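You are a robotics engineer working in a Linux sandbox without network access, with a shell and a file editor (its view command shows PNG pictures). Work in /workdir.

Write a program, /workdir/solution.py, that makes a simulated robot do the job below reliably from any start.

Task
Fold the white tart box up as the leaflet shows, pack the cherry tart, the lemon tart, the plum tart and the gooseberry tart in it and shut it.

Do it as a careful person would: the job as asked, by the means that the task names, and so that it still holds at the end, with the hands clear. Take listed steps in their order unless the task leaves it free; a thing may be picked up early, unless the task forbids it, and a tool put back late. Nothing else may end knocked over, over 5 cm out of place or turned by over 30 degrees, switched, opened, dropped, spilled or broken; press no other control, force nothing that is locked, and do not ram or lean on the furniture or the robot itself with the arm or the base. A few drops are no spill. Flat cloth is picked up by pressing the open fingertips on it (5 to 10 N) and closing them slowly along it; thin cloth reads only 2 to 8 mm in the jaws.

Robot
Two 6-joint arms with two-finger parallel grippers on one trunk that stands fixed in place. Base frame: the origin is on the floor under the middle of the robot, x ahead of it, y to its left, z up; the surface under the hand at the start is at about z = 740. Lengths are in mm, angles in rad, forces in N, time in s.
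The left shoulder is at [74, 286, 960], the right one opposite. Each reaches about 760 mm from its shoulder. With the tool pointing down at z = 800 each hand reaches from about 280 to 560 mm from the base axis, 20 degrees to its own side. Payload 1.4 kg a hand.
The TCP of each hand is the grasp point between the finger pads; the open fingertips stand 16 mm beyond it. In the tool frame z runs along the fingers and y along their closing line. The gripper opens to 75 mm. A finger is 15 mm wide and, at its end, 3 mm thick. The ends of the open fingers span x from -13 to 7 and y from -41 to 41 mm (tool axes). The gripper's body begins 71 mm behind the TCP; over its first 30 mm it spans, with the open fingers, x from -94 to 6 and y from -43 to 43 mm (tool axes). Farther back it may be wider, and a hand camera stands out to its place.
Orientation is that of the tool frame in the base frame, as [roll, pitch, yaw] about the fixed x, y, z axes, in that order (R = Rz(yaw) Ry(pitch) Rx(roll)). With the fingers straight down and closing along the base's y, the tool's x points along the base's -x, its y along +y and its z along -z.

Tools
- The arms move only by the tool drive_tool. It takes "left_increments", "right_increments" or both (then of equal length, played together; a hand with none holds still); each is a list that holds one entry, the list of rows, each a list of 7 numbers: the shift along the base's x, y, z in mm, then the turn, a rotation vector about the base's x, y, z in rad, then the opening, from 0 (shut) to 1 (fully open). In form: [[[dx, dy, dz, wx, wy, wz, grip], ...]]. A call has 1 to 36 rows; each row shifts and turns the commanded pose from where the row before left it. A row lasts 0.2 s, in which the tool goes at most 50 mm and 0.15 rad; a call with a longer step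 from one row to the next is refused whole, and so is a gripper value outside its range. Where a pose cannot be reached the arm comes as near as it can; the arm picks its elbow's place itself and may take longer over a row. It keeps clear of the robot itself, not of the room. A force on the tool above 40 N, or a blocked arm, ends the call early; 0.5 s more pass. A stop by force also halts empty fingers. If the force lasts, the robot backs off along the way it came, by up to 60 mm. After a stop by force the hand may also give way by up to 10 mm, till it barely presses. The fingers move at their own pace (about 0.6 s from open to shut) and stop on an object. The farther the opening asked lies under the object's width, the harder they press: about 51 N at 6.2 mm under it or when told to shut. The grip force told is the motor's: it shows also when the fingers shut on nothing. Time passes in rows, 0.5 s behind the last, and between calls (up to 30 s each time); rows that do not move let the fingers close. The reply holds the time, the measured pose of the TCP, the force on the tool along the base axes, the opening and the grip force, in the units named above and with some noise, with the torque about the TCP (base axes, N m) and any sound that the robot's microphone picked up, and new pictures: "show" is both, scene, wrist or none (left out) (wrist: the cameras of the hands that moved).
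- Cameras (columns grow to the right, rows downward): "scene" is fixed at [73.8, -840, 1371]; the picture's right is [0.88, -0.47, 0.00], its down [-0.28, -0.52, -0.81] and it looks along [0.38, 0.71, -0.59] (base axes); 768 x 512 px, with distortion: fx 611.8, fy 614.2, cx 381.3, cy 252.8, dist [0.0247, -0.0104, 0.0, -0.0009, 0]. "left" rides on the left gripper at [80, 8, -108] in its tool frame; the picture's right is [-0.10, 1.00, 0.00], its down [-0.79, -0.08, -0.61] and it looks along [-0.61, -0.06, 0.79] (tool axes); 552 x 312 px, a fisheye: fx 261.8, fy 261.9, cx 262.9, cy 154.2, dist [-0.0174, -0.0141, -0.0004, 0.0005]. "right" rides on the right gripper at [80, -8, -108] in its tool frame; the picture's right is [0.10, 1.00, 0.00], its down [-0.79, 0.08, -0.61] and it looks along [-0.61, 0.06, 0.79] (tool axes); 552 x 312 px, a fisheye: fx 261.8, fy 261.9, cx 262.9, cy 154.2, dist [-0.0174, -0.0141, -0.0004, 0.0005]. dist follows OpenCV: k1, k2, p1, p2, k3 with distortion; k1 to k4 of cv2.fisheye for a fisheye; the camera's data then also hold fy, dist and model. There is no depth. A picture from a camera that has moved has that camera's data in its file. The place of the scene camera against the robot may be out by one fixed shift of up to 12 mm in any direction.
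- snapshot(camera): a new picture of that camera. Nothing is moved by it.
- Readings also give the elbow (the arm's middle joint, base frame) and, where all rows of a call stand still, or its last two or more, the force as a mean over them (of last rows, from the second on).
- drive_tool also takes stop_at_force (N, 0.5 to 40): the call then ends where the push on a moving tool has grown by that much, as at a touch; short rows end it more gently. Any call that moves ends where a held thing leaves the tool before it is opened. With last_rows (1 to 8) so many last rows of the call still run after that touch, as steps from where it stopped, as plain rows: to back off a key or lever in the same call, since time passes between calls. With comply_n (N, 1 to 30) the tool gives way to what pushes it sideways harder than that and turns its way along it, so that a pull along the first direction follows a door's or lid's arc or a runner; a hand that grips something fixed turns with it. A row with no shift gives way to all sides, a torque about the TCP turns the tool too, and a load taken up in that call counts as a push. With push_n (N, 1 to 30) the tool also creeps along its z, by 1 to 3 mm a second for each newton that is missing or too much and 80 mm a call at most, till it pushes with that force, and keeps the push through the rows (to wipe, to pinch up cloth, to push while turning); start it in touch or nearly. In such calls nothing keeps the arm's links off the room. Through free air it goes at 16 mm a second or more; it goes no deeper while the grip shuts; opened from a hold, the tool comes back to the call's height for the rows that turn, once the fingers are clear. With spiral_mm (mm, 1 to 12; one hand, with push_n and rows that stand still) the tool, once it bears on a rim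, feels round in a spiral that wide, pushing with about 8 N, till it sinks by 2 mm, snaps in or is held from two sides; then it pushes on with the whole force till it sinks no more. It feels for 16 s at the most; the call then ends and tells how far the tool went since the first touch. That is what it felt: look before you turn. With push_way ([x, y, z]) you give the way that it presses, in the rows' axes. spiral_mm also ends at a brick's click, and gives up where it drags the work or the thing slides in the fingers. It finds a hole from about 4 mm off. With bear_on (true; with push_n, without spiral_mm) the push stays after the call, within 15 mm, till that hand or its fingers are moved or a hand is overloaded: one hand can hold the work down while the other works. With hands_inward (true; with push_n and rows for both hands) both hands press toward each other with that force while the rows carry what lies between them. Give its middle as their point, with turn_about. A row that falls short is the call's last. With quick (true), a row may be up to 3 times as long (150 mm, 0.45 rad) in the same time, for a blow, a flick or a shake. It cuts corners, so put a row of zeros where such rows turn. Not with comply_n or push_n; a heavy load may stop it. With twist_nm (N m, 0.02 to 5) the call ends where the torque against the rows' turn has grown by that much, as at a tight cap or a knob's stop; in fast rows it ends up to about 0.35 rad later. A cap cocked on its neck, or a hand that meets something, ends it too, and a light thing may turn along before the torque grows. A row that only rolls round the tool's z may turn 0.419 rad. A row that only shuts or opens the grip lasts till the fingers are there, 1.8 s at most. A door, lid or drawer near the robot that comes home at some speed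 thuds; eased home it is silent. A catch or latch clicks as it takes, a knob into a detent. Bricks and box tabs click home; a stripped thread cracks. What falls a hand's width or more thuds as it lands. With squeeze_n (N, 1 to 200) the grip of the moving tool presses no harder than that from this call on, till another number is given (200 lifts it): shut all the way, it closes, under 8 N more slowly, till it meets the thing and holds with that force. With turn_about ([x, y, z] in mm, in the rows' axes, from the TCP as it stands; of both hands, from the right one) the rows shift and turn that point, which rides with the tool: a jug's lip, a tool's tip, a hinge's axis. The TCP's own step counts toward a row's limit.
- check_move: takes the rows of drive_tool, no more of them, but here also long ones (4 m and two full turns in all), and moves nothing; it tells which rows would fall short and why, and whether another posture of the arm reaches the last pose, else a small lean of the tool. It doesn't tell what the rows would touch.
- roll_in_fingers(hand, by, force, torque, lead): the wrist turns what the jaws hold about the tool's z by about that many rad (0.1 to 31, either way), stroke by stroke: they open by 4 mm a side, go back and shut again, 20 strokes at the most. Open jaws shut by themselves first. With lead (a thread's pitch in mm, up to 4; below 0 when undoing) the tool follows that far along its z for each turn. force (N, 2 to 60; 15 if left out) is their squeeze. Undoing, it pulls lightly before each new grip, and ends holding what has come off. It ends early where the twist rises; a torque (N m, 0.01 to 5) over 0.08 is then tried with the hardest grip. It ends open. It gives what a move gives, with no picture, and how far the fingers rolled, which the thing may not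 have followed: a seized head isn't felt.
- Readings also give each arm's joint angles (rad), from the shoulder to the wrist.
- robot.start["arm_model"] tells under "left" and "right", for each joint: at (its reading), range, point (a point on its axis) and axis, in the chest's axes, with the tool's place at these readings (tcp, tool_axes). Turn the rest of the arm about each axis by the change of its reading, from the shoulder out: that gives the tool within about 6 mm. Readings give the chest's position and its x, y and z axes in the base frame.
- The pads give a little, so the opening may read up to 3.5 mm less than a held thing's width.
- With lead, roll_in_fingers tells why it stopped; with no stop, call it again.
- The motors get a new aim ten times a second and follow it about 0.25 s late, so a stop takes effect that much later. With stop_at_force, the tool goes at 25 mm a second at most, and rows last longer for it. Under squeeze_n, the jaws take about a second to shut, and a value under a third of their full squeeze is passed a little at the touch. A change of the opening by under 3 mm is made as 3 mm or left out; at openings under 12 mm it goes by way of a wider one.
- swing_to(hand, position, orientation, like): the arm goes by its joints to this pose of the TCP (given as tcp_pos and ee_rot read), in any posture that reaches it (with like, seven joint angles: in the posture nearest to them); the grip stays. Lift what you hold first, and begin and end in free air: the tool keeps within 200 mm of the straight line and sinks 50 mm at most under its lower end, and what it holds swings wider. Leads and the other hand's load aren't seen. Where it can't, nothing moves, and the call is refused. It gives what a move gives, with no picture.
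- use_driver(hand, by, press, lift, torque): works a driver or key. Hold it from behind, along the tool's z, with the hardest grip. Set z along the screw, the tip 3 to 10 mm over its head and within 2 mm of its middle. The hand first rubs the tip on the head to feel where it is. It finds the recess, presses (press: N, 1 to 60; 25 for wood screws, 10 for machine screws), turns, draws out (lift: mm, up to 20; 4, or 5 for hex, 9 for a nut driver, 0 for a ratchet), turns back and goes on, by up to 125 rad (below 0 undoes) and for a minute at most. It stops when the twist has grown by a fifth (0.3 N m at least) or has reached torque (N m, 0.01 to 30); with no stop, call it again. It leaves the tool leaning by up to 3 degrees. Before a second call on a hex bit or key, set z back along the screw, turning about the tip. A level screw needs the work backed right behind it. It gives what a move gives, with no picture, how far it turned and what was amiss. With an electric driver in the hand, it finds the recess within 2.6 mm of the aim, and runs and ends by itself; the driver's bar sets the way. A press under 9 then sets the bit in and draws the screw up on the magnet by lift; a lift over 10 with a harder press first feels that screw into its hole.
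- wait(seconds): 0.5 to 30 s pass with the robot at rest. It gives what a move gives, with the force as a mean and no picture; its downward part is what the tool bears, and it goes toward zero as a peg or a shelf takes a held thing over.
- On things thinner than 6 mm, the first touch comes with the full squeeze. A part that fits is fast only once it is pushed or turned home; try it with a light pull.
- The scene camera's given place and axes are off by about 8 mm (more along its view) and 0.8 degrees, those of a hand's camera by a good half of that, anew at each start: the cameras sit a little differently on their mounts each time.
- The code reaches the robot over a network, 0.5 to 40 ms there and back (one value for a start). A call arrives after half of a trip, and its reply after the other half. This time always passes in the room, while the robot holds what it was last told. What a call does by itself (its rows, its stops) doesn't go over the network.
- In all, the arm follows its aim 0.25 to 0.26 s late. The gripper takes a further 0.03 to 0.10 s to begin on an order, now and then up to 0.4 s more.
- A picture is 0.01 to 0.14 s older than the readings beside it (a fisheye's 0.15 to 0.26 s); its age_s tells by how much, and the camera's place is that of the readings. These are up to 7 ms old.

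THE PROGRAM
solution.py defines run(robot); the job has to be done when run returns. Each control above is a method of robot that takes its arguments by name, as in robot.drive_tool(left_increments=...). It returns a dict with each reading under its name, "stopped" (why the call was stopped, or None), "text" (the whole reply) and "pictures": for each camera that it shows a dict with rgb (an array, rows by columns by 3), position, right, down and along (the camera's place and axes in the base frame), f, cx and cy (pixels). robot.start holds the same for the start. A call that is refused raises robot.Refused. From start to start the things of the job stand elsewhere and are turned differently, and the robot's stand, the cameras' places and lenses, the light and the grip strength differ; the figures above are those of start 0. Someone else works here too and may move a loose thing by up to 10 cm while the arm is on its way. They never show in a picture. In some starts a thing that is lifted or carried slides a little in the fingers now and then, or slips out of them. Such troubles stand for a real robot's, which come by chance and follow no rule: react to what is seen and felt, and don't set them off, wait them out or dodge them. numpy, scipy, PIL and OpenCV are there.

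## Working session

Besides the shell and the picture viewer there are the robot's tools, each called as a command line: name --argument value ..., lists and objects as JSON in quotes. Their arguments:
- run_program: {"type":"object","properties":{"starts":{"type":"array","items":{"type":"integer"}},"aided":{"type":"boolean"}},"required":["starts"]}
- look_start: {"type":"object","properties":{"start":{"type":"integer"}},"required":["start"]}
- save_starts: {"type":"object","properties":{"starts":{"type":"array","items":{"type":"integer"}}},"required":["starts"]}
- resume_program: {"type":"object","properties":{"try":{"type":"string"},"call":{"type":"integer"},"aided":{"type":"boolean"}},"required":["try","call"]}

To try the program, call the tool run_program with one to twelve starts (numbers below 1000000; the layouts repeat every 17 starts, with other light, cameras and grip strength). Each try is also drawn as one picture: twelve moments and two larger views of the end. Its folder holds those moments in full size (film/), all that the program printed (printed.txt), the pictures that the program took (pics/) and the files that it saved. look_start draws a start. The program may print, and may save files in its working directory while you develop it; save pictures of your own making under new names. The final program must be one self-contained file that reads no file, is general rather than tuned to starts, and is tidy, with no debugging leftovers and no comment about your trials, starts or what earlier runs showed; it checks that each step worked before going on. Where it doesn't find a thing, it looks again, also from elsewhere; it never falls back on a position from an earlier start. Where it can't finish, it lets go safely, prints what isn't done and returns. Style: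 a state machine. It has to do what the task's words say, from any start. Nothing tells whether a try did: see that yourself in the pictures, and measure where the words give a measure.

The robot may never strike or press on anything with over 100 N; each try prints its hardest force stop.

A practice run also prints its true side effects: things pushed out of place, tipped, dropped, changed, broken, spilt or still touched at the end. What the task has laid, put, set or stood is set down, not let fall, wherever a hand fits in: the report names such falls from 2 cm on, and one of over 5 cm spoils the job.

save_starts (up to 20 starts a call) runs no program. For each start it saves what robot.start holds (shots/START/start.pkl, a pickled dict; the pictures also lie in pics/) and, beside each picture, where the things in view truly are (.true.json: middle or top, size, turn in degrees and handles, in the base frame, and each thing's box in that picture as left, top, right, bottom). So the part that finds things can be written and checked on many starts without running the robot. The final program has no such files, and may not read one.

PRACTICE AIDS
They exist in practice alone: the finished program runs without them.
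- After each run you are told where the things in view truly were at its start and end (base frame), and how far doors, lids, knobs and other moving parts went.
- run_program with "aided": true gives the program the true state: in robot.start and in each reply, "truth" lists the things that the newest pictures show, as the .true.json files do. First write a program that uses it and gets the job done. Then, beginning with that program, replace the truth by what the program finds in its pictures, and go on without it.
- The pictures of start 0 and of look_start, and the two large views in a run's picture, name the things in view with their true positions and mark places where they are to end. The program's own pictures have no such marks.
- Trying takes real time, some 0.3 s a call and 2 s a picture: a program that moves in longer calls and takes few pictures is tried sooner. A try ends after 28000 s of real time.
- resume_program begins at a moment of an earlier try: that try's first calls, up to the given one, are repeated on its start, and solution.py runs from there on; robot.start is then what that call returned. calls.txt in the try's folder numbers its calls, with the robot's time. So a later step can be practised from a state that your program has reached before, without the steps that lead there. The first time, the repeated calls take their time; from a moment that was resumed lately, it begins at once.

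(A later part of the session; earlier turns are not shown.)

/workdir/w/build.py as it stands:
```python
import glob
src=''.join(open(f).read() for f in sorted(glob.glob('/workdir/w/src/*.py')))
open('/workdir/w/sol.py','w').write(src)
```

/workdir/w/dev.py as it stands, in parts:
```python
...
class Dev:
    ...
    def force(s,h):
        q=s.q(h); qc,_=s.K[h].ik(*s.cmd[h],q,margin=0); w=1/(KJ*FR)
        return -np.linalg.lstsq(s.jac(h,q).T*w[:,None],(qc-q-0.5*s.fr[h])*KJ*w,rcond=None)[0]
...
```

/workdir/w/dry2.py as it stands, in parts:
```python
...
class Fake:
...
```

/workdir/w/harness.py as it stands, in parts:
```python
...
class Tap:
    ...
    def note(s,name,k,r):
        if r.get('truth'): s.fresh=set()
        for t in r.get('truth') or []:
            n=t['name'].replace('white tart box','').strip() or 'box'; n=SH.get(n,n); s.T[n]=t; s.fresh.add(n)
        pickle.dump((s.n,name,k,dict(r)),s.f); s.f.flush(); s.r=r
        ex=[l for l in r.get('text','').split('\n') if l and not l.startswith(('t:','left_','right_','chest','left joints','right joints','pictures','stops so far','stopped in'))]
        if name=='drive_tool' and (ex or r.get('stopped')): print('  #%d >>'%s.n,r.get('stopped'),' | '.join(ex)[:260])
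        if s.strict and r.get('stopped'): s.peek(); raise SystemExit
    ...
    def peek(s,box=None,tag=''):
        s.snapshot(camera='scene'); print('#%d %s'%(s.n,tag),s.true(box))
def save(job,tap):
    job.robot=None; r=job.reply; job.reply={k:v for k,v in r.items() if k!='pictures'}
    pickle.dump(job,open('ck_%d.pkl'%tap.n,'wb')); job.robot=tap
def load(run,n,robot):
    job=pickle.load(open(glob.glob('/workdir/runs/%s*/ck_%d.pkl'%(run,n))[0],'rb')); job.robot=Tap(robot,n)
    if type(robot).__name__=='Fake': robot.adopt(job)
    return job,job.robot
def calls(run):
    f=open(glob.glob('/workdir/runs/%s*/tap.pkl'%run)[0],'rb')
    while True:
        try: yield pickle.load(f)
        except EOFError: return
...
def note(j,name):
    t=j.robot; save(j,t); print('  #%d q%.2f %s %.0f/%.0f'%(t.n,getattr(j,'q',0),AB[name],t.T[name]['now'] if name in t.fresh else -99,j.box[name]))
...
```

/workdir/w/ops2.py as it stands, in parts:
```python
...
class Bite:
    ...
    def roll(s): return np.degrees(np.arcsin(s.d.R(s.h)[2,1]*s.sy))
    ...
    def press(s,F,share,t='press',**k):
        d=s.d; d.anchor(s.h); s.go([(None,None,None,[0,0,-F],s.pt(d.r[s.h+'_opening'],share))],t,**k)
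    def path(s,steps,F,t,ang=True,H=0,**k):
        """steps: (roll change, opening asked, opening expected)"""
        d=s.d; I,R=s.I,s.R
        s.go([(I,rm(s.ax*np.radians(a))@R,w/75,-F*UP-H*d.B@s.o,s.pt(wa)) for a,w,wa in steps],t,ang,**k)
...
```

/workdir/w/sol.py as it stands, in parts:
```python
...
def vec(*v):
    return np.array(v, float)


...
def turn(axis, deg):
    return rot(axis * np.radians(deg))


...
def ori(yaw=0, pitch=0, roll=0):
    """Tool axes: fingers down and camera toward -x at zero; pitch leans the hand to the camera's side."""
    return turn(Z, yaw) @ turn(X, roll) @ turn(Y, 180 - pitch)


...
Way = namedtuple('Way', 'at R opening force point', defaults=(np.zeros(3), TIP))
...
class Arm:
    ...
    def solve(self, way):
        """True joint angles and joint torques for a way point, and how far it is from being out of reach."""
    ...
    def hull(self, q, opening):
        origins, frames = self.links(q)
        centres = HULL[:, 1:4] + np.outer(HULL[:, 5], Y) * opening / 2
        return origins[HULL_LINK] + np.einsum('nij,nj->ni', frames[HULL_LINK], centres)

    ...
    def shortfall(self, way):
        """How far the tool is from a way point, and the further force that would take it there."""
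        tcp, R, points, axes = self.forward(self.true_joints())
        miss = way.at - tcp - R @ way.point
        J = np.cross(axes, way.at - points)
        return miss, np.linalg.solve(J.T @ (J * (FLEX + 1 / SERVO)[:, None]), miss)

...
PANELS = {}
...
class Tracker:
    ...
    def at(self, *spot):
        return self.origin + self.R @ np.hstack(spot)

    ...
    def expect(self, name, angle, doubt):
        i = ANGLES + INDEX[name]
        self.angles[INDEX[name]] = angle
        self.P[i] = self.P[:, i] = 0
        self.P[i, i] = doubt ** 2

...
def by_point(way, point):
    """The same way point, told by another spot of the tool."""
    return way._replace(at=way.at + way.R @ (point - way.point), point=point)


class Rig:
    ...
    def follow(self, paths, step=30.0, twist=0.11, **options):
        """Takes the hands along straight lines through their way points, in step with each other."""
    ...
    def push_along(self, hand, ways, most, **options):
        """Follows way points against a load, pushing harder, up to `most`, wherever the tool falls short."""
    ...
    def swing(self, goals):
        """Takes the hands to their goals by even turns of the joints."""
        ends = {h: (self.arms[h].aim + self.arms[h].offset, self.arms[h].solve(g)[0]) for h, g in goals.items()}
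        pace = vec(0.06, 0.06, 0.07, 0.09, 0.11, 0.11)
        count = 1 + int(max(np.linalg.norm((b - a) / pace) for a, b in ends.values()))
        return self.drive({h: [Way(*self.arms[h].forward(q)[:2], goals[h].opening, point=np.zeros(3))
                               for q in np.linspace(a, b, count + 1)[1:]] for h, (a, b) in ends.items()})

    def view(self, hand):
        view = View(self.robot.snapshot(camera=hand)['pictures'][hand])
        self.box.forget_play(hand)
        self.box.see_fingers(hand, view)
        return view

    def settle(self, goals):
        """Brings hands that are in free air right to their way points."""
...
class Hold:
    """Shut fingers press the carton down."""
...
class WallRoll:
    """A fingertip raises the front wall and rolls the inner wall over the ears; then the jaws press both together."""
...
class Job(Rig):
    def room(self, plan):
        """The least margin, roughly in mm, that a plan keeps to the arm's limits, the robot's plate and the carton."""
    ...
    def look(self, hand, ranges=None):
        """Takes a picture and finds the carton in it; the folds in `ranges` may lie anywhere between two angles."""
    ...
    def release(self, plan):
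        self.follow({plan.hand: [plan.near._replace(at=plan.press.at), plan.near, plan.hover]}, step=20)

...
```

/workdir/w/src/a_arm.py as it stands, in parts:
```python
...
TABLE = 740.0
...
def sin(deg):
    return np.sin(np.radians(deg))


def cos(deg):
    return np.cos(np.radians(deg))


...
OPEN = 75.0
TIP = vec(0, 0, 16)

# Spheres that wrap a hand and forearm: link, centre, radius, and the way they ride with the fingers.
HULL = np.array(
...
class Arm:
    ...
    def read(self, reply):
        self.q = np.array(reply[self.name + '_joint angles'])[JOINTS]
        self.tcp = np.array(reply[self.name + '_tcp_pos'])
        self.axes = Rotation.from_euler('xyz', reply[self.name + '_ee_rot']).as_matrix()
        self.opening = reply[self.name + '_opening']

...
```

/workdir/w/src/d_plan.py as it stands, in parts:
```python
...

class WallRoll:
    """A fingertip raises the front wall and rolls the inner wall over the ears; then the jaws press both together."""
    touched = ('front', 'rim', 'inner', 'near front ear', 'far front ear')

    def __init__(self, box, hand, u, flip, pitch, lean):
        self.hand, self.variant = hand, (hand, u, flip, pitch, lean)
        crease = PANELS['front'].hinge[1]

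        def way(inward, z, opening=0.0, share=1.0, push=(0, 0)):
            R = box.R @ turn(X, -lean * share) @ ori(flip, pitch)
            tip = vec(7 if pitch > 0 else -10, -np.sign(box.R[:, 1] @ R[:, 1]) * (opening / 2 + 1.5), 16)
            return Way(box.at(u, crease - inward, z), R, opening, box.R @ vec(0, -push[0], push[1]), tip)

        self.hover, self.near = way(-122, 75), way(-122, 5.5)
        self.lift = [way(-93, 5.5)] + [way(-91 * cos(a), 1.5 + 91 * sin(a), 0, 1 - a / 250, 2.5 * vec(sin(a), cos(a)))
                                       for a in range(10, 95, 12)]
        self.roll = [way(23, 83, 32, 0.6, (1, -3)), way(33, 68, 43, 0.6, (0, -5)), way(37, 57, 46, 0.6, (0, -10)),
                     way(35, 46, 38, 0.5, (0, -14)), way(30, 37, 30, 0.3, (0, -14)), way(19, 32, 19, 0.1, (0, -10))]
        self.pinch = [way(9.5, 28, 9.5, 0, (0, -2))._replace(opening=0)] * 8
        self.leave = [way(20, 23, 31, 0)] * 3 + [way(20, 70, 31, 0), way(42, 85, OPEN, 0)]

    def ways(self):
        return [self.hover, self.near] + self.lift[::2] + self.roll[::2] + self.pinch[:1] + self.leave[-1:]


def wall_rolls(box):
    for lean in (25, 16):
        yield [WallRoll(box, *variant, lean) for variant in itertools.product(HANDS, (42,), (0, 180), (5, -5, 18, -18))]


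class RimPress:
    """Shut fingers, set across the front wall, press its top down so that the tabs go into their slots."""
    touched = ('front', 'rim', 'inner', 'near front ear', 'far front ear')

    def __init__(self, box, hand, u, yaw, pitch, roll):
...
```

View /workdir/w/leaf.png

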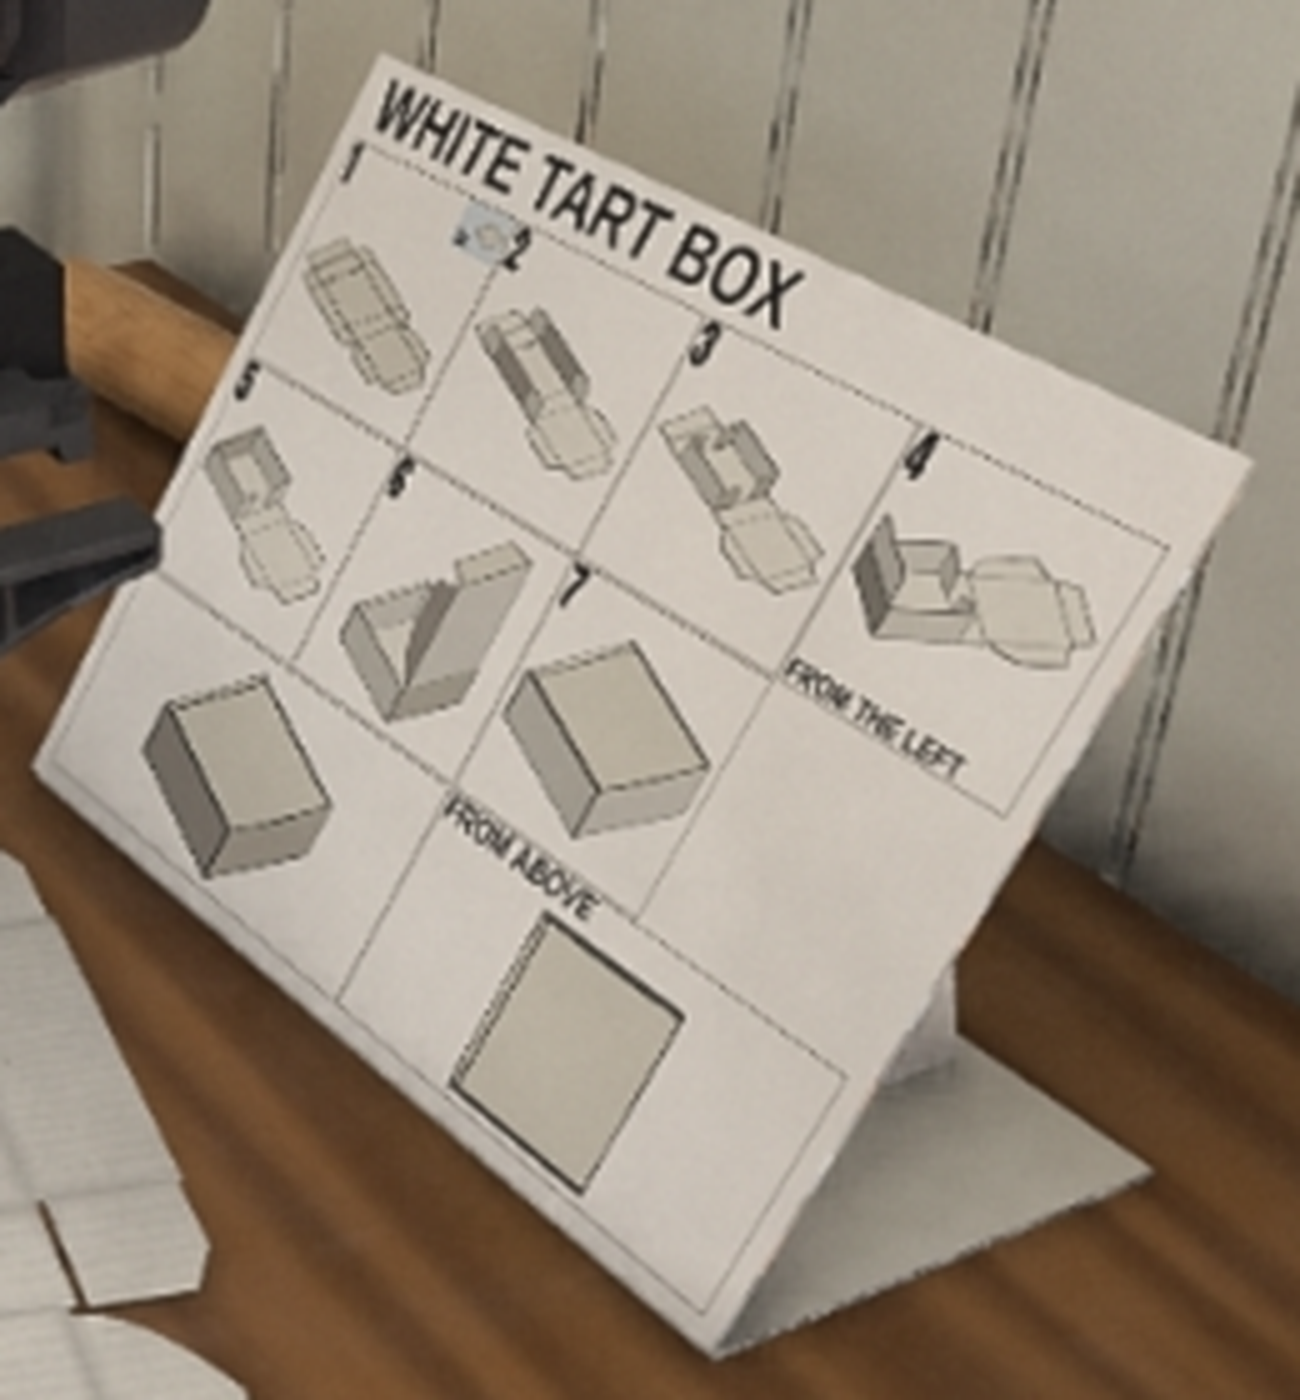

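```bash
cd /workdir; python - <<'E'
from PIL import Image
a=Image.open('runs/060_start14/pics/529_left.png'); b=Image.open('runs/060_start14/pics/530_right.png'); c=Image.open('runs/060_start14/pics/528_scene.png')
W=Image.new('RGB',(1656,624+600))
W.paste(a.resize((828,468),Image.BICUBIC),(0,0)); W.paste(b.resize((828,468),Image.BICUBIC),(828,0))
W.paste(c.crop((180,120,560,380)).resize((1100,752),Image.BICUBIC),(0,470))
W.save('w/m.png')
E
cat w/dry2.py; cat w/t13.py
```

```text
import sys; sys.path.insert(0,'/workdir/w')
from harness import *
import json
os.chdir('/tmp')
class Fake:
    Refused=Exception
    def __init__(s,n):
        s.start=pickle.load(open(f'/workdir/shots/{n}/start.pkl','rb')); s.start['truth']=json.load(open(f'/workdir/shots/{n}/pics/000_scene.true.json'))['things']; s.start.update(stopped=None,text='')
        s.arms={h:Arm(h,s.start) for h in HANDS}; s.r=dict(s.start); s.worst={}; s.rows=0; s.calls=0
    def adopt(s,job):
        for h in HANDS: s.arms[h].command=job.arms[h].command
    def snapshot(s,camera): return {k:s.start[k] for k in ('pictures','truth')}
    def check_move(s,**k): return dict(s.r,text='fine')
    def wait(s,**k): return s.r
    def drive_tool(s,**k):
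        s.calls+=1; s.r=dict(s.r); n=max(len(v[0]) for kk,v in k.items() if kk.endswith('increments')); s.rows+=n; assert n<=36
        for i in range(n):
            for h,a in s.arms.items():
                if h+'_increments' in k:
                    r=np.array(k[h+'_increments'][0][i]); assert np.linalg.norm(r[:3])<=50 and np.linalg.norm(r[3:6])<=0.15,r
                    a.command=a.command[0]+r[:3],rot(r[3:6])@a.command[1]; a.opening=75*r[6]
                a.q,spare=a.inverse(*a.command); m=min((a.q-a.limits[:,0]).min(),(a.limits[:,1]-a.q).min())
                if spare<0 or m<0: s.flag('reach '+h,min(spare,m*200))
            H=[a.hull(a.q,a.opening) for a in s.arms.values()]; g=(np.linalg.norm(H[0][:,None]-H[1],axis=2)-HULL_RADIUS-HULL_RADIUS[:,None]).min()
            if g<8: s.flag('gap',g)
        for h,a in s.arms.items():
            q=np.zeros(7); q[JOINTS]=a.q; s.r.update({h+'_joint angles':q,h+'_tcp_pos':a.command[0],h+'_ee_rot':Rotation.from_matrix(a.command[1]).as_euler('xyz'),h+'_opening':a.opening})
        if s.worst: print('  !call',s.calls,{k:round(v) for k,v in s.worst.items()},[a.command[0].round().tolist() for a in s.arms.values()]); s.worst={}
        return s.r
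    def flag(s,k,v): s.worst[k]=min(s.worst.get(k,99),v)
def find(j):
    b=j.robot.start['truth'][0]; j.box.R=turn(Z,b['yaw']-180); j.box.origin=vec(*b['centre'][:2],740)-j.box.R[:,1]*1.8
import harness; harness.measure=lambda j,h:(np.zeros(3),np.eye(3),np.zeros(21),1)
Job.find_blank=find; Job.look=lambda *a,**k:True; Arm.correct=lambda s:0
if __name__=='__main__':
    sys.path.insert(0,'/workdir'); import solution
    for n in sys.argv[1:] or [14]:
        f=Fake(int(n)); t=time.time()
        try: solution.run(f)
        except Trouble as e: print('TROUBLE',e)
        print(n,'dry done',f.calls,'calls',f.rows,'rows %.0f s'%(time.time()-t))
import sys; sys.path.insert(0,'/workdir/w')
from dry2 import *
j,tap=load('060',469,Fake(14)); b=j.box
for n,a in (('front',90),('rim',60),('inner',120),('near side',88),('far side',88)): b.expect(n,a,2)
for pose in (None,(380,40,0),(380,0,0),(400,100,0),(380,40,15),(380,150,-15),(410,-40,10)):
  if pose: b.origin=vec(*pose[:2],740); b.R=turn(Z,pose[2])
  P=[(j.room(p),p) for p in rim_presses(b,'right')]; P=[x for x in P if x[0]>0]; out=[]
  for u,pitch in itertools.product((42,),(14,5,-5,-14)):
    plan=WallRoll(b,'left',u,0,pitch,25); w=plan.pinch[0]; q,_,room=j.arms['left'].solve(w); H=j.arms['left'].hull(q,9)[None]
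    out.append((pitch,round(j.room(plan)),sorted(((round(min(r,gap(p.hulls,H))),p.variant[1:]) for r,p in P),reverse=True)[:1]))
  print(pose,len(P),*out)
```

View /workdir/w/m.png

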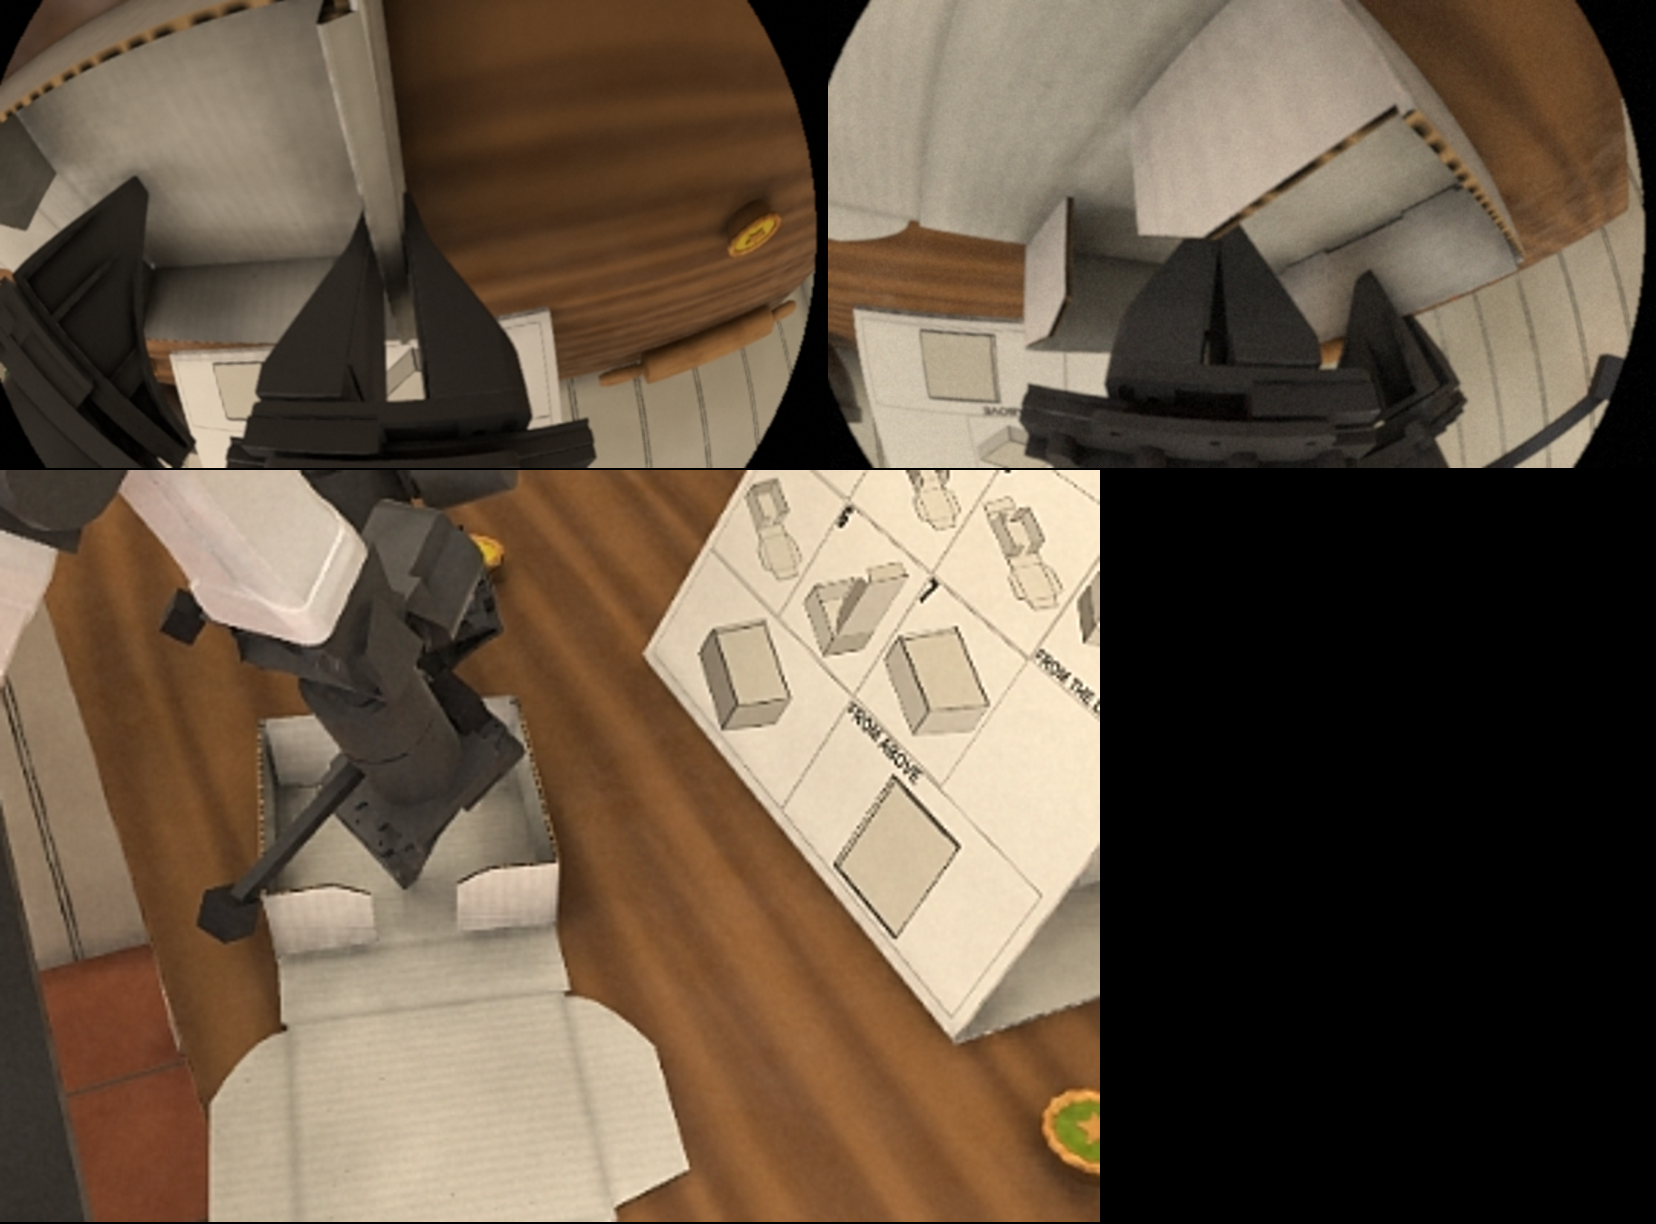

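```bash
cd /workdir/w; cat > t14.py <<'E'
import sys; sys.path.insert(0,'/workdir/w')
from dry2 import *
j,tap=load('060',469,Fake(14)); b=j.box
for n,a in (('front',90),('rim',60),('inner',120),('near side',88),('far side',88)): b.expect(n,a,2)
class P:
    touched=('front','rim','inner','near front ear','far front ear'); hand='right'
    def __init__(s,box,u,az,lean,spin):
        s.variant=(u,az,lean,spin)
        R=box.R@turn(Z,az)@turn(X,lean)@ori(spin)
        way=lambda lift,press=0: Way(box.at(u,84,57+lift),R,0,-press*Z,vec(-3,0,10))
        s.w=[way(12),way(-2,26)]
    def ways(s): return s.w
for pose in (None,(380,40,0),(380,0,0),(400,100,0),(410,-40,10)):
  if pose: b.origin=vec(*pose[:2],740); b.R=turn(Z,pose[2])
  Ps=[P(b,*v) for v in itertools.product((-62,-40),(0,-15,-30,-45,15),(45,55,62,68),(0,-20,20,90,-90,180))]
  Ps=[(j.room(p),p) for p in Ps]; Ps=[x for x in Ps if x[0]>4]; print(pose,len(Ps))
  for u,pitch,ln in itertools.product((42,),(18,5,-10),(0,15)):
    plan=WallRoll(b,'left',u,0,pitch,25); w=plan.pinch[0]; w=w._replace(R=turn(b.R[:,0],-ln)@w.R); q,_,room=j.arms['left'].solve(w); H=j.arms['left'].hull(q,9)[None]
    print('  ',u,pitch,ln,round(room),sorted(((round(gap(p.hulls,H)),round(r),p.variant) for r,p in Ps),reverse=True)[:3])
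E
python t14.py
```

```text
None 0
   42 18 0 50 []
   42 18 15 49 []
   42 5 0 50 []
   42 5 15 50 []
   42 -10 0 49 []
   42 -10 15 49 []
(380, 40, 0) 8
   42 18 0 50 [(3, 4, (-62, 0, 45, 20)), (-2, 4, (-62, 15, 55, 20)), (-10, 5, (-62, 15, 45, 0))]
   42 18 15 49 [(14, 7, (-40, 15, 45, 90)), (12, 7, (-62, 15, 45, 90)), (10, 4, (-62, 0, 45, 20))]
   42 5 0 50 [(5, 5, (-62, 15, 45, 0)), (2, 4, (-62, 0, 45, 20)), (-2, 7, (-62, 15, 45, 90))]
   42 5 15 50 [(20, 4, (-62, 0, 45, 20)), (10, 7, (-40, 15, 45, 90)), (10, 6, (-40, 15, 45, 20))]
   42 -10 0 49 [(8, 5, (-62, 15, 45, 0)), (6, 4, (-62, 0, 45, 20)), (5, 5, (-40, 15, 45, 0))]
   42 -10 15 49 [(26, 4, (-62, 0, 45, 20)), (9, 4, (-62, 15, 55, 20)), (5, 7, (-40, 15, 45, 90))]
(380, 0, 0) 27
   42 18 0 50 [(5, 4, (-62, 15, 62, 90)), (4, 5, (-62, 15, 68, 20)), (4, 4, (-62, 15, 62, 0))]
   42 18 15 49 [(33, 4, (-62, 15, 62, 90)), (25, 6, (-62, 15, 55, 90)), (23, 6, (-40, 15, 55, 90))]
   42 5 0 50 [(5, 7, (-62, 15, 45, 0)), (4, 5, (-40, 15, 62, 20)), (4, 5, (-62, 15, 68, 20))]
   42 5 15 50 [(33, 4, (-62, 15, 62, 90)), (25, 6, (-40, 15, 55, 90)), (20, 6, (-62, 15, 55, 90))]
   42 -10 0 49 [(9, 5, (-62, 0, 45, 0)), (8, 7, (-62, 15, 45, 0)), (6, 7, (-40, 15, 45, 0))]
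   42 -10 15 49 [(34, 4, (-62, 15, 62, 90)), (26, 6, (-62, 0, 45, 20)), (25, 6, (-40, 15, 55, 90))]
(400, 100, 0) 0
   42 18 0 50 []
   42 18 15 50 []
   42 5 0 50 []
   42 5 15 50 []
   42 -10 0 49 []
   42 -10 15 49 []
(410, -40, 10) 65
   42 18 0 50 [(30, 5, (-62, 0, 68, -20)), (30, 5, (-62, -15, 68, 0)), (29, 4, (-40, -15, 68, 0))]
   42 18 15 49 [(46, 5, (-62, 0, 68, -20)), (46, 4, (-62, 0, 62, -20)), (45, 5, (-62, -15, 68, 0))]
   42 5 0 50 [(39, 5, (-62, -15, 68, 20)), (39, 5, (-62, -15, 68, 0)), (34, 5, (-62, -15, 62, 20))]
   42 5 15 49 [(61, 5, (-62, -15, 68, 0)), (55, 5, (-62, -15, 68, 20)), (55, 4, (-62, -15, 62, 0))]
   42 -10 0 49 [(45, 5, (-62, -15, 68, 20)), (44, 5, (-62, -15, 68, 0)), (41, 5, (-62, -15, 62, 20))]
   42 -10 15 49 [(64, 5, (-62, -15, 68, 0)), (62, 5, (-62, -15, 45, -20)), (60, 5, (-62, -15, 68, 20))]
```

```bash
cd /workdir/w; python - <<'E'
import sys; sys.path.insert(0,'/workdir/w')
from harness import *
for n,name,k,r in calls('060'):
    if n==469:
        for t in r['truth']:
            if 'box' in t['name']: print({a:b for a,b in t.items() if a not in ('box',)})
E
grep -h -m3 -o "check_move.*" /workdir/runs/*/calls.txt | head -3; grep -l check_move /workdir/runs/*/solution.py | tail -3
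```

```text
{'name': 'white tart box', 'centre': [388.0, 57.0, 741.0], 'size': [163.0, 173.0, 3.0], 'yaw': 167.0, 'tilt': 0, 'foot_top_z': [740.0, 743.0]}
{'name': 'white tart box inside', 'top': [388.0, 56.0, 743.0], 'size': [136.0, 136.0], 'yaw': 167.0}
{'name': 'white tart box wall top', 'centre': [406.0, 138.0, 794.0], 'moves': 'turns', 'axis': [0.98, -0.22, 0.0], 'pivot': [407.0, 141.0, 792.0], 'now': 55.6, 'shut_open': [90.0, 0.0]}
{'name': 'white tart box inner wall', 'centre': [406.0, 135.0, 771.0], 'handles': [[406.0, 135.0, 754.0]], 'moves': 'turns', 'axis': [0.98, -0.22, 0.0], 'pivot': [406.0, 136.0, 796.0], 'now': 122.6, 'shut_open': [90.0, 0.0]}
{'name': 'white tart box front wall', 'centre': [407.0, 142.0, 767.0], 'moves': 'turns', 'axis': [0.98, -0.22, 0.0], 'pivot': [407.0, 142.0, 741.0], 'now': 90.6, 'shut_open': [90.0, 0.0]}
{'name': 'white tart box left front ear', 'centre': [458.0, 127.0, 768.0], 'handles': [[436.0, 132.0, 759.0]], 'moves': 'turns', 'axis': [0.04, -0.01, 1.0], 'pivot': [487.0, 120.0, 768.0], 'now': 90.0, 'shut_open': [90.0, 0.0]}
{'name': 'white tart box right front ear', 'centre': [354.0, 150.0, 768.0], 'handles': [[377.0, 145.0, 765.0]], 'moves': 'turns', 'axis': [0.04, -0.01, -1.0], 'pivot': [326.0, 157.0, 768.0], 'now': 90.0, 'shut_open': [90.0, 0.0]}
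{'name': 'white tart box right back ear', 'centre': [317.0, -12.0, 768.0], 'handles': [[339.0, -17.0, 765.0]], 'moves': 'turns', 'axis': [-0.04, 0.01, 1.0], 'pivot': [289.0, -6.0, 768.0], 'now': 90.0, 'shut_open': [90.0, 0.0]}
{'name': 'white tart box left back ear', 'centre': [423.0, -36.0, 768.0], 'handles': [[401.0, -30.0, 759.0]], 'moves': 'turns', 'axis': [-0.04, 0.01, -1.0], 'pivot': [450.0, -42.0, 768.0], 'now': 90.3, 'shut_open': [90.0, 0.0]}
{'name': 'white tart box back wall', 'centre': [363.0, -52.0, 742.0], 'moves': 'turns', 'axis': [-0.98, 0.22, 0.0], 'pivot': [369.0, -27.0, 741.0], 'now': 0.0, 'shut_open': [90.0, 0.0]}
{'name': 'white tart box right side', 'centre': [307.0, 76.0, 767.0], 'moves': 'turns', 'axis': [0.22, 0.98, 0.0], 'pivot': [309.0, 75.0, 741.0], 'now': 87.4, 'shut_open': [90.0, 0.0]}
{'name': 'white tart box left side', 'centre': [469.0, 39.0, 767.0], 'moves': 'turns', 'axis': [-0.22, -0.98, 0.0], 'pivot': [468.0, 39.0, 741.0], 'now': 87.4, 'shut_open': [90.0, 0.0]}
check_move
check_move
check_move
/workdir/runs/016_start10/solution.py
```

```bash
cd /workdir/w; grep -n "check_move" /workdir/runs/016_start10/solution.py; grep -i -m6 "short\|reach" /workdir/runs/016_start10/printed.txt | cut -c1-400; grep -h "meet" /workdir/runs/064*/printed.txt | cut -c1-400 | head -3
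cat > t14.py <<'E'
import sys; sys.path.insert(0,'/workdir/w')
from dry2 import *
j,tap=load('060',469,Fake(14)); b=j.box
for n,a in (('front',90),('rim',60),('inner',120),('near side',88),('far side',88)): b.expect(n,a,2)
class P:
    touched=('front','rim','inner','near front ear','far front ear'); hand='right'
    def __init__(s,box,u,az,lean,spin):
        s.variant=(u,az,lean,spin)
        R=box.R@turn(Z,az)@turn(X,lean)@ori(spin)
        way=lambda lift,press=0: Way(box.at(u,84,57+lift),R,0,-press*Z,vec(-3,0,14))
        s.w=[way(12),way(-2,22)]
    def ways(s): return s.w
Ps=[P(b,*v) for v in itertools.product((-66,-50),(0,-15,-30,-45,-60,-75,-90,15),(20,30,38,45,55),range(-180,180,30))]
Ps=[(j.room(p),p) for p in Ps]; Ps=[x for x in Ps if x[0]>2]; print(len(Ps))
for u,pitch,ln in itertools.product((0,50),(18,0,-14),(0,15)):
    plan=WallRoll(b,'left',u,0,pitch,25); w=plan.pinch[0]; w=w._replace(R=turn(b.R[:,0],-ln)@w.R); q,_,room=j.arms['left'].solve(w); H=j.arms['left'].hull(q,9)[None]
    print('  ',u,pitch,ln,round(room),sorted(((round(gap(p.hulls,H)),round(r),p.variant) for r,p in Ps),reverse=True)[:3])
E
python t14.py
```

```text
27:                c=robot.check_move(**{a+'_increments':[[row(a,P)]]})
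31:                c=robot.check_move(**{a+'_increments':[[row(a,P),Z]],b+'_increments':[[Z,row(b,Q)]]})
right hand would fall short: row 1 (row 1: the arm would meet the robot's body; short by 3.0 mm and 0.0 rad; no clear posture reaches the last pose from here; it does with the tool turned by [-0.227, 0.105, -0.07] rad about the base axes)
right hand would fall short: row 2 (row 2: the arm would meet the other arm; short by 118.0 mm and 0.541 rad; another posture of the arm reaches the last pose)
left hand would fall short: row 2 (row 2: the arm would meet the other arm; short by 64.0 mm and 0.279 rad; another posture of the arm reaches the last pose)
every row is in reach
left hand would fall short: row 2 (row 2: the arm would meet the other arm; short by 90.0 mm and 0.122 rad; another posture of the arm reaches the last pose)
  #474 >> None right hand out of reach, approached as far as the arm can: row 12 (row 12: the arm would meet the other arm; short by 10.0 mm and 0.0 rad)
  #476 >> None right hand out of reach, approached as far as the arm can: row 1 (row 1: the arm would meet the other arm; short by 10.0 mm and 0.017 rad)
  #477 >> None right hand out of reach, approached as far as the arm can: row 1 (row 1: the arm would meet the other arm; short by 36.0 mm and 0.017 rad)
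517
   0 18 0 50 [(14, 4, (-66, 0, 38, -180)), (11, 3, (-66, -30, 45, 30)), (9, 5, (-66, -45, 38, 0))]
   0 18 15 50 [(32, 5, (-66, -45, 38, 0)), (28, 4, (-66, 0, 38, -180)), (27, 3, (-66, -15, 38, -30))]
   0 0 0 50 [(20, 3, (-66, -15, 38, -30)), (18, 3, (-66, -60, 55, 30)), (15, 2, (-66, -15, 45, 0))]
   0 0 15 50 [(40, 4, (-66, 0, 38, -180)), (39, 3, (-66, -60, 55, 30)), (37, 5, (-66, -30, 38, -150))]
   0 -14 0 49 [(39, 2, (-50, -90, 55, -150)), (34, 11, (-66, -75, 45, -180)), (34, 10, (-66, -60, 45, -180))]
   0 -14 15 49 [(53, 4, (-66, -75, 55, 30)), (53, 3, (-66, -60, 55, 30)), (52, 7, (-66, -45, 45, -180))]
   50 18 0 50 [(24, 3, (-50, 15, 55, -60)), (19, 4, (-50, 0, 45, -30)), (17, 5, (-66, 15, 45, -60))]
   50 18 15 49 [(42, 3, (-50, 15, 55, -60)), (39, 5, (-66, 15, 45, -60)), (38, 4, (-50, 0, 45, -30))]
   50 0 0 50 [(45, 5, (-66, -75, 55, 150)), (44, 7, (-66, -90, 55, 150)), (43, 10, (-66, -90, 38, -120))]
   50 0 15 49 [(64, 3, (-66, -60, 55, 30)), (60, 4, (-66, -75, 55, 30)), (57, 4, (-66, -30, 45, -180))]
   50 -14 0 15 [(83, 2, (-50, -90, 55, -150)), (82, 5, (-66, -75, 55, 150)), (80, 7, (-66, -90, 55, 150))]
   50 -14 15 32 [(96, 4, (-66, -75, 55, 30)), (95, 3, (-66, -60, 55, 30)), (91, 7, (-66, -45, 45, -180))]
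```

```bash
cd /workdir; cat > solution.py <<'E'
import sys; sys.path.insert(0,'/workdir/w')
from harness import *
def run(robot):
    j,tap=load('060',469,robot); Tap.strict=False; box=j.box; Tap.mute=('NBE','FBE','FS','FFE')
    for n,a in (('front',90),('rim',58),('inner',121),('near side',88),('far side',88)): box.expect(n,a,2)
    hold=Hold(box,'right', -30, 35, 20, 15, 17); j.release(hold)
    w=WallRoll(box,'left',0,0,-14,25).pinch[0]; w=w._replace(at=w.at-5*Z,R=turn(box.R[:,0],-6)@w.R)
    j.follow({'left':[w]},squeeze_n=8); tap.peek()
    R=box.R@turn(Z,-75)@turn(X,45)@ori(180)
    way=lambda lift,press=0,u=-62: Way(box.at(u,84,57+lift),R,0,-press*Z,vec(-3,-3,16))
    j.swing({'right':way(60,u=-110)}); j.follow({'right':[way(20)]}); j.look('right'); j.note('rim')
    j.settle({'right':way(10)})
    for f in (4,12,17,22,26):
        w=way(-2,f); j.follow({'right':[w]},step=6); print(f,box.R.T@j.arms['right'].shortfall(w)[0],j.reply['right_force'],end=' '); tap.peek()
    save(j,tap)
E
python w/dry2.py
```

```text
#472  [415, 47] y-10
  !call 3 {'gap': -9} [[401.0, 143.0, 770.0], [278.0, 161.0, 862.0]]
  #474 q0.63 ri -0/58
4 [ 6.8 11.6 30.9] [0.1, -1.1, -0.6] #477  [415, 47] y-10
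12 [23.3 32.  73.2] [0.1, -1.1, -0.6] #479  [415, 47] y-10
17 [34.4 47.  97.7] [0.1, -1.1, -0.6] #481  [415, 47] y-10
22 [ 46.2  63.6 120.5] [0.1, -1.1, -0.6] #483  [415, 47] y-10
26 [ 56.   77.8 137.5] [0.1, -1.1, -0.6] #485  [415, 47] y-10
14 dry done 10 calls 57 rows 0 s
```

resume_program --try "060_start14" --call 469 --aided true

```text
start 14: the program ran to its end; ended at 940 s after 20 calls; force stops 0; side effects: gk carton front is still touched; gk carton inner is still touched; gk carton right side is still touched; picture: runs/065_start14/film.png
truly, at the start (base frame, mm): white tart box middle [415.0, 49.0, 741.0], turned 170.0 degrees; cherry tart middle [439.0, 442.0, 750.0], turned 147.0 degrees; white tart box inside top [414.0, 47.0, 743.0], turned 170.0 degrees; lemon tart middle [543.0, 374.0, 750.0], turned -117.0 degrees; plum tart middle [332.0, -359.0, 750.0], turned -134.0 degrees; gooseberry tart middle [640.0, -308.0, 750.0], turned 64.0 degrees; white tart box right front ear middle [330.0, 179.0, 741.0], turned to -0.0 degrees (shut 90.0, open 0.0); white tart box wall top middle [440.0, 187.0, 741.0], turned to -0.0 degrees (shut 90.0, open 0.0); white tart box front wall middle [435.0, 159.0, 741.0], turned to -0.0 degrees (shut 90.0, open 0.0); white tart box inner wall middle [445.0, 215.0, 741.0], turned to -0.0 degrees (shut 90.0, open 0.0); white tart box right lid wing middle [279.0, -153.0, 741.0], turned to 0.0 degrees (shut 90.0, open 0.0); white tart box right side middle [309.0, 68.0, 741.0], turned to -0.0 degrees (shut 90.0, open 0.0); white tart box right back ear middle [289.0, -42.0, 741.0], turned to 0.0 degrees (shut 90.0, open 0.0); white tart box lid middle [375.0, -167.0, 741.0], turned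 to 0.0 degrees (shut 90.0, open 0.0); white tart box back wall middle [394.0, -62.0, 741.0], turned to -0.0 degrees (shut 90.0, open 0.0); white tart box lid flap middle [356.0, -268.0, 741.0], turned to 0.0 degrees (shut 90.0, open 0.0)
truly, at the end (base frame, mm): white tart box middle [379.0, 67.0, 749.0], turned 166.0 degrees; cherry tart middle [439.0, 442.0, 750.0], turned 147.0 degrees; white tart box inside top [378.0, 66.0, 751.0], turned 166.0 degrees; lemon tart middle [543.0, 374.0, 750.0], turned -117.0 degrees; plum tart middle [332.0, -359.0, 750.0], turned -134.0 degrees; gooseberry tart middle [640.0, -308.0, 750.0], turned 64.0 degrees; white tart box inner wall middle [398.0, 147.0, 772.0], turned to 119.3 degrees (shut 90.0, open 0.0); white tart box front wall middle [399.0, 153.0, 768.0], turned to 90.5 degrees (shut 90.0, open 0.0); white tart box wall top middle [398.0, 152.0, 795.0], turned to 60.1 degrees (shut 90.0, open 0.0); white tart box right front ear middle [347.0, 162.0, 769.0], turned to 90.0 degrees (shut 90.0, open 0.0); white tart box left front ear middle [450.0, 137.0, 770.0], turned to 90.0 degrees (shut 90.0, open 0.0); white tart box right side middle [299.0, 88.0, 774.0], turned to 87.9 degrees (shut 90.0, open 0.0); white tart box left side middle [459.0, 50.0, 776.0], turned to 87.9 degrees (shut 90.0, open 0.0); white tart box right back ear middle [307.0, 1.0, 781.0], turned to 90.0 degrees (shut 90.0, open 0.0); white tart box left back ear middle [412.0, -24.0, 782.0], turned to 90.3 degrees (shut 90.0, open 0.0); white tart box back wall middle [352.0, -42.0, 757.0], turned to -1.9 degrees (shut 90.0, open 0.0)
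truly, parts that move: white tart box right front ear turns from 90 (shut) to 0 (open) degrees: -0 at the start, -0 to 90 on the way, 90 at the end; white tart box wall top turns from 90 (shut) to 0 (open) degrees: -0 at the start, -0 to 60.1 on the way, 60.1 at the end; white tart box front wall turns from 90 (shut) to 0 (open) degrees: -0 at the start, -0 to 90.6 on the way, 90.5 at the end; white tart box inner wall turns from 90 (shut) to 0 (open) degrees: -0 at the start, -0 to 122.6 on the way, 119.3 at the end; white tart box right lid wing turns from 90 (shut) to 0 (open) degrees: 0 at the start, 0 to 0 on the way, 0 at the end; white tart box right side turns from 90 (shut) to 0 (open) degrees: -0 at the start, -0 to 87.9 on the way, 87.9 at the end; white tart box right back ear turns from 90 (shut) to 0 (open) degrees: 0 at the start, 0 to 90 on the way, 90 at the end; white tart box lid turns from 90 (shut) to 0 (open) degrees: 0 at the start, -0.8 to 0 on the way, -0.8 at the end
#472  [380, 59] y-14 tilt5 fr=90 ri=60 in=120 NS=88 NFE=90
  #473 >> None right hand out of reach, approached as far as the arm can: row 12 (row 12: the arm would meet the other arm; short by 6.0 mm and 0.052 rad)
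  #475 q0.37 ri 60/58
  #479 >> None right hand out of reach, approached as far as the arm can: row 1 (row 1: the arm would meet the other arm; short by 5.0 mm and 0.017 rad)
4 [0.5 7.3 6.8] [-0.3, 0.1, 4.6] #481  [379, 65] y-13 tilt5 fr=90 ri=60 in=119 NS=88 NFE=90
12 [1.8 6.2 7.4] [-0.2, -3.2, 13.5] #483  [379, 65] y-13 tilt5 fr=90 ri=60 in=119 NS=88 NFE=90
17 [1.9 5.5 7.5] [-0.5, -0.3, 18.7] #485  [379, 65] y-13 tilt5 fr=90 ri=60 in=119 NS=88 NFE=90
  #486 >> None right hand out of reach, approached as far as the arm can: row 1 (row 1: the arm would meet the robot's body; short by 11.0 mm and 0.035 rad)
22 [1.4 4.7 5.7] [-0.4, -1.2, 20.1] #487  [379, 65] y-13 tilt5 fr=90 ri=60 in=119 NS=88 NFE=90
  #488 >> None right hand out of reach, approached as far as the arm can: row 1 (row 1: the arm would meet the robot's body; short by 12.0 mm and 0.035 rad)
26 [0.8 4.  4.2] [0.4, -0.7, 19.6] #489  [379, 65] y-14 tilt4 fr=90 ri=60 in=119 NS=88 NFE=90
```

```bash
cd /workdir; python - <<'E'
import re
s=open('w/src/d_plan.py').read()
a=s.index('class WallRoll:'); 
s=s[:a]+'''class WallRoll:
    """A fingertip raises the front wall and rolls the inner wall over the ears.

    The jaws then hold both walls together while the hand's body presses the tabs down into their slots.
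    """
    touched = ('front', 'rim', 'inner', 'near front ear', 'far front ear', 'near side', 'far side')

    def __init__(self, box, hand, u, pitch, lean):
        self.hand, self.variant = hand, (hand, u, pitch, lean)
        crease = PANELS['front'].hinge[1]

        def way(inward, z, opening=0.0, share=1.0, push=(0, 0), pitch=pitch):
            R = box.R @ turn(X, -lean * share) @ ori(0, pitch)
            tip = vec(7 if pitch > 0 else -10, -(opening / 2 + 1.5), 16)
            return Way(box.at(u, crease - inward, z), R, opening, box.R @ vec(0, -push[0], push[1]), tip)

        self.hover, self.near = way(-122, 75), way(-122, 5.5)
        self.lift = [way(-93, 5.5)] + [way(-91 * cos(a), 1.5 + 91 * sin(a), 0, 1 - a / 250, 2.5 * vec(sin(a), cos(a)))
                                       for a in range(10, 95, 12)]
        self.roll = [way(24, 83, 32, 0.6, (1, -3)), way(34, 68, 44, 0.6, (0, -5)), way(37, 57, 46, 0.6, (0, -10)),
                     way(35, 44, 38, 0.5, (0, -14)), way(30, 32, 30, 0.3, (0, -14)), way(19, 26, 19, 0.1, (0, -8))]
        self.pinch = [way(9.5, 26, 9.5, 0, (0, -2))._replace(opening=0)] * 8
        self.tilt = by_point(way(9.5, 28, 9.5, 0, pitch=-28)._replace(opening=0), PALM)
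        self.press = [self.tilt._replace(at=self.tilt.at * (1, 1, 0) + (TABLE + 55) * Z, force=-f * Z) for f in (4, 12, 18, 24, 30)]
        self.leave = [way(20, 23, 31, 0)] * 3 + [way(20, 70, 31, 0), way(42, 85, OPEN, 0)]

    def ways(self):
        return [self.hover, self.near] + self.lift[::2] + self.roll[::2] + self.pinch[:1] + self.press[-1:] + self.leave[-1:]


def wall_rolls(box):
    for lean in (25, 16):
        yield [WallRoll(box, 'left', -50, pitch, lean) for pitch in (-12, -5, 5)]
'''
open('w/src/d_plan.py','w').write(s)
s=open('w/src/a_arm.py').read()
s=s.replace("TIP = vec(0, 0, 16)\n","TIP = vec(0, 0, 16)\nPALM = vec(-94, 0, -71)\n")
open('w/src/a_arm.py','w').write(s)
E
cat > solution.py <<'E'
import sys; sys.path.insert(0,'/workdir/w')
from harness import *
def run(robot):
    j,tap=load('059',440,robot); Tap.strict=False; box=j.box; Tap.mute=('NBE','FBE','FS','FFE')
    plan=WallRoll(box,'left',-50,-5,25); hand='left'; print(j.room(plan))
    j.follow({hand:[plan.hover]}); j.look(hand); plan=WallRoll(box,*plan.variant)
    j.follow({hand:[plan.hover,plan.near._replace(at=plan.near.at+15*Z)]}); j.settle({hand:plan.near})
    j.follow({hand:plan.lift},step=8,squeeze_n=28)
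    j.push_along(hand,plan.roll,16)
    j.follow({hand:plan.pinch},step=8,squeeze_n=9); tap.peek(); save(j,tap)
    j.follow({hand:[plan.tilt]},step=8,twist=0.05); tap.peek()
    for w in plan.press:
        j.follow({hand:[w]},step=6); print(w.force[2],box.R.T@j.arms[hand].shortfall(w)[0],j.reply['left_force'],j.reply['left_opening'],end=' '); tap.peek()
    j.view('right'); save(j,tap)
E
python w/dry2.py | grep -v "^\["
```

```text
16.615262485733766
#466  [415, 47] y-10
#468  [415, 47] y-10
-4.0 [ 6.9 -1.9 18.1] [-0.9, 0.0, -0.2] 0.0 #470  [415, 47] y-10
-12.0 [16.1 -3.5 40.3] [-0.9, 0.0, -0.2] 0.0 #472  [415, 47] y-10
-18.0 [23.7 -4.9 56.7] [-0.9, 0.0, -0.2] 0.0 #474  [415, 47] y-10
-24.0 [31.9 -6.4 72.7] [-0.9, 0.0, -0.2] 0.0 #476  [415, 47] y-10
-30.0 [40.9 -8.1 88.4] [-0.9, 0.0, -0.2] 0.0 #478  [415, 47] y-10
14 dry done 25 calls 94 rows 0 s
```

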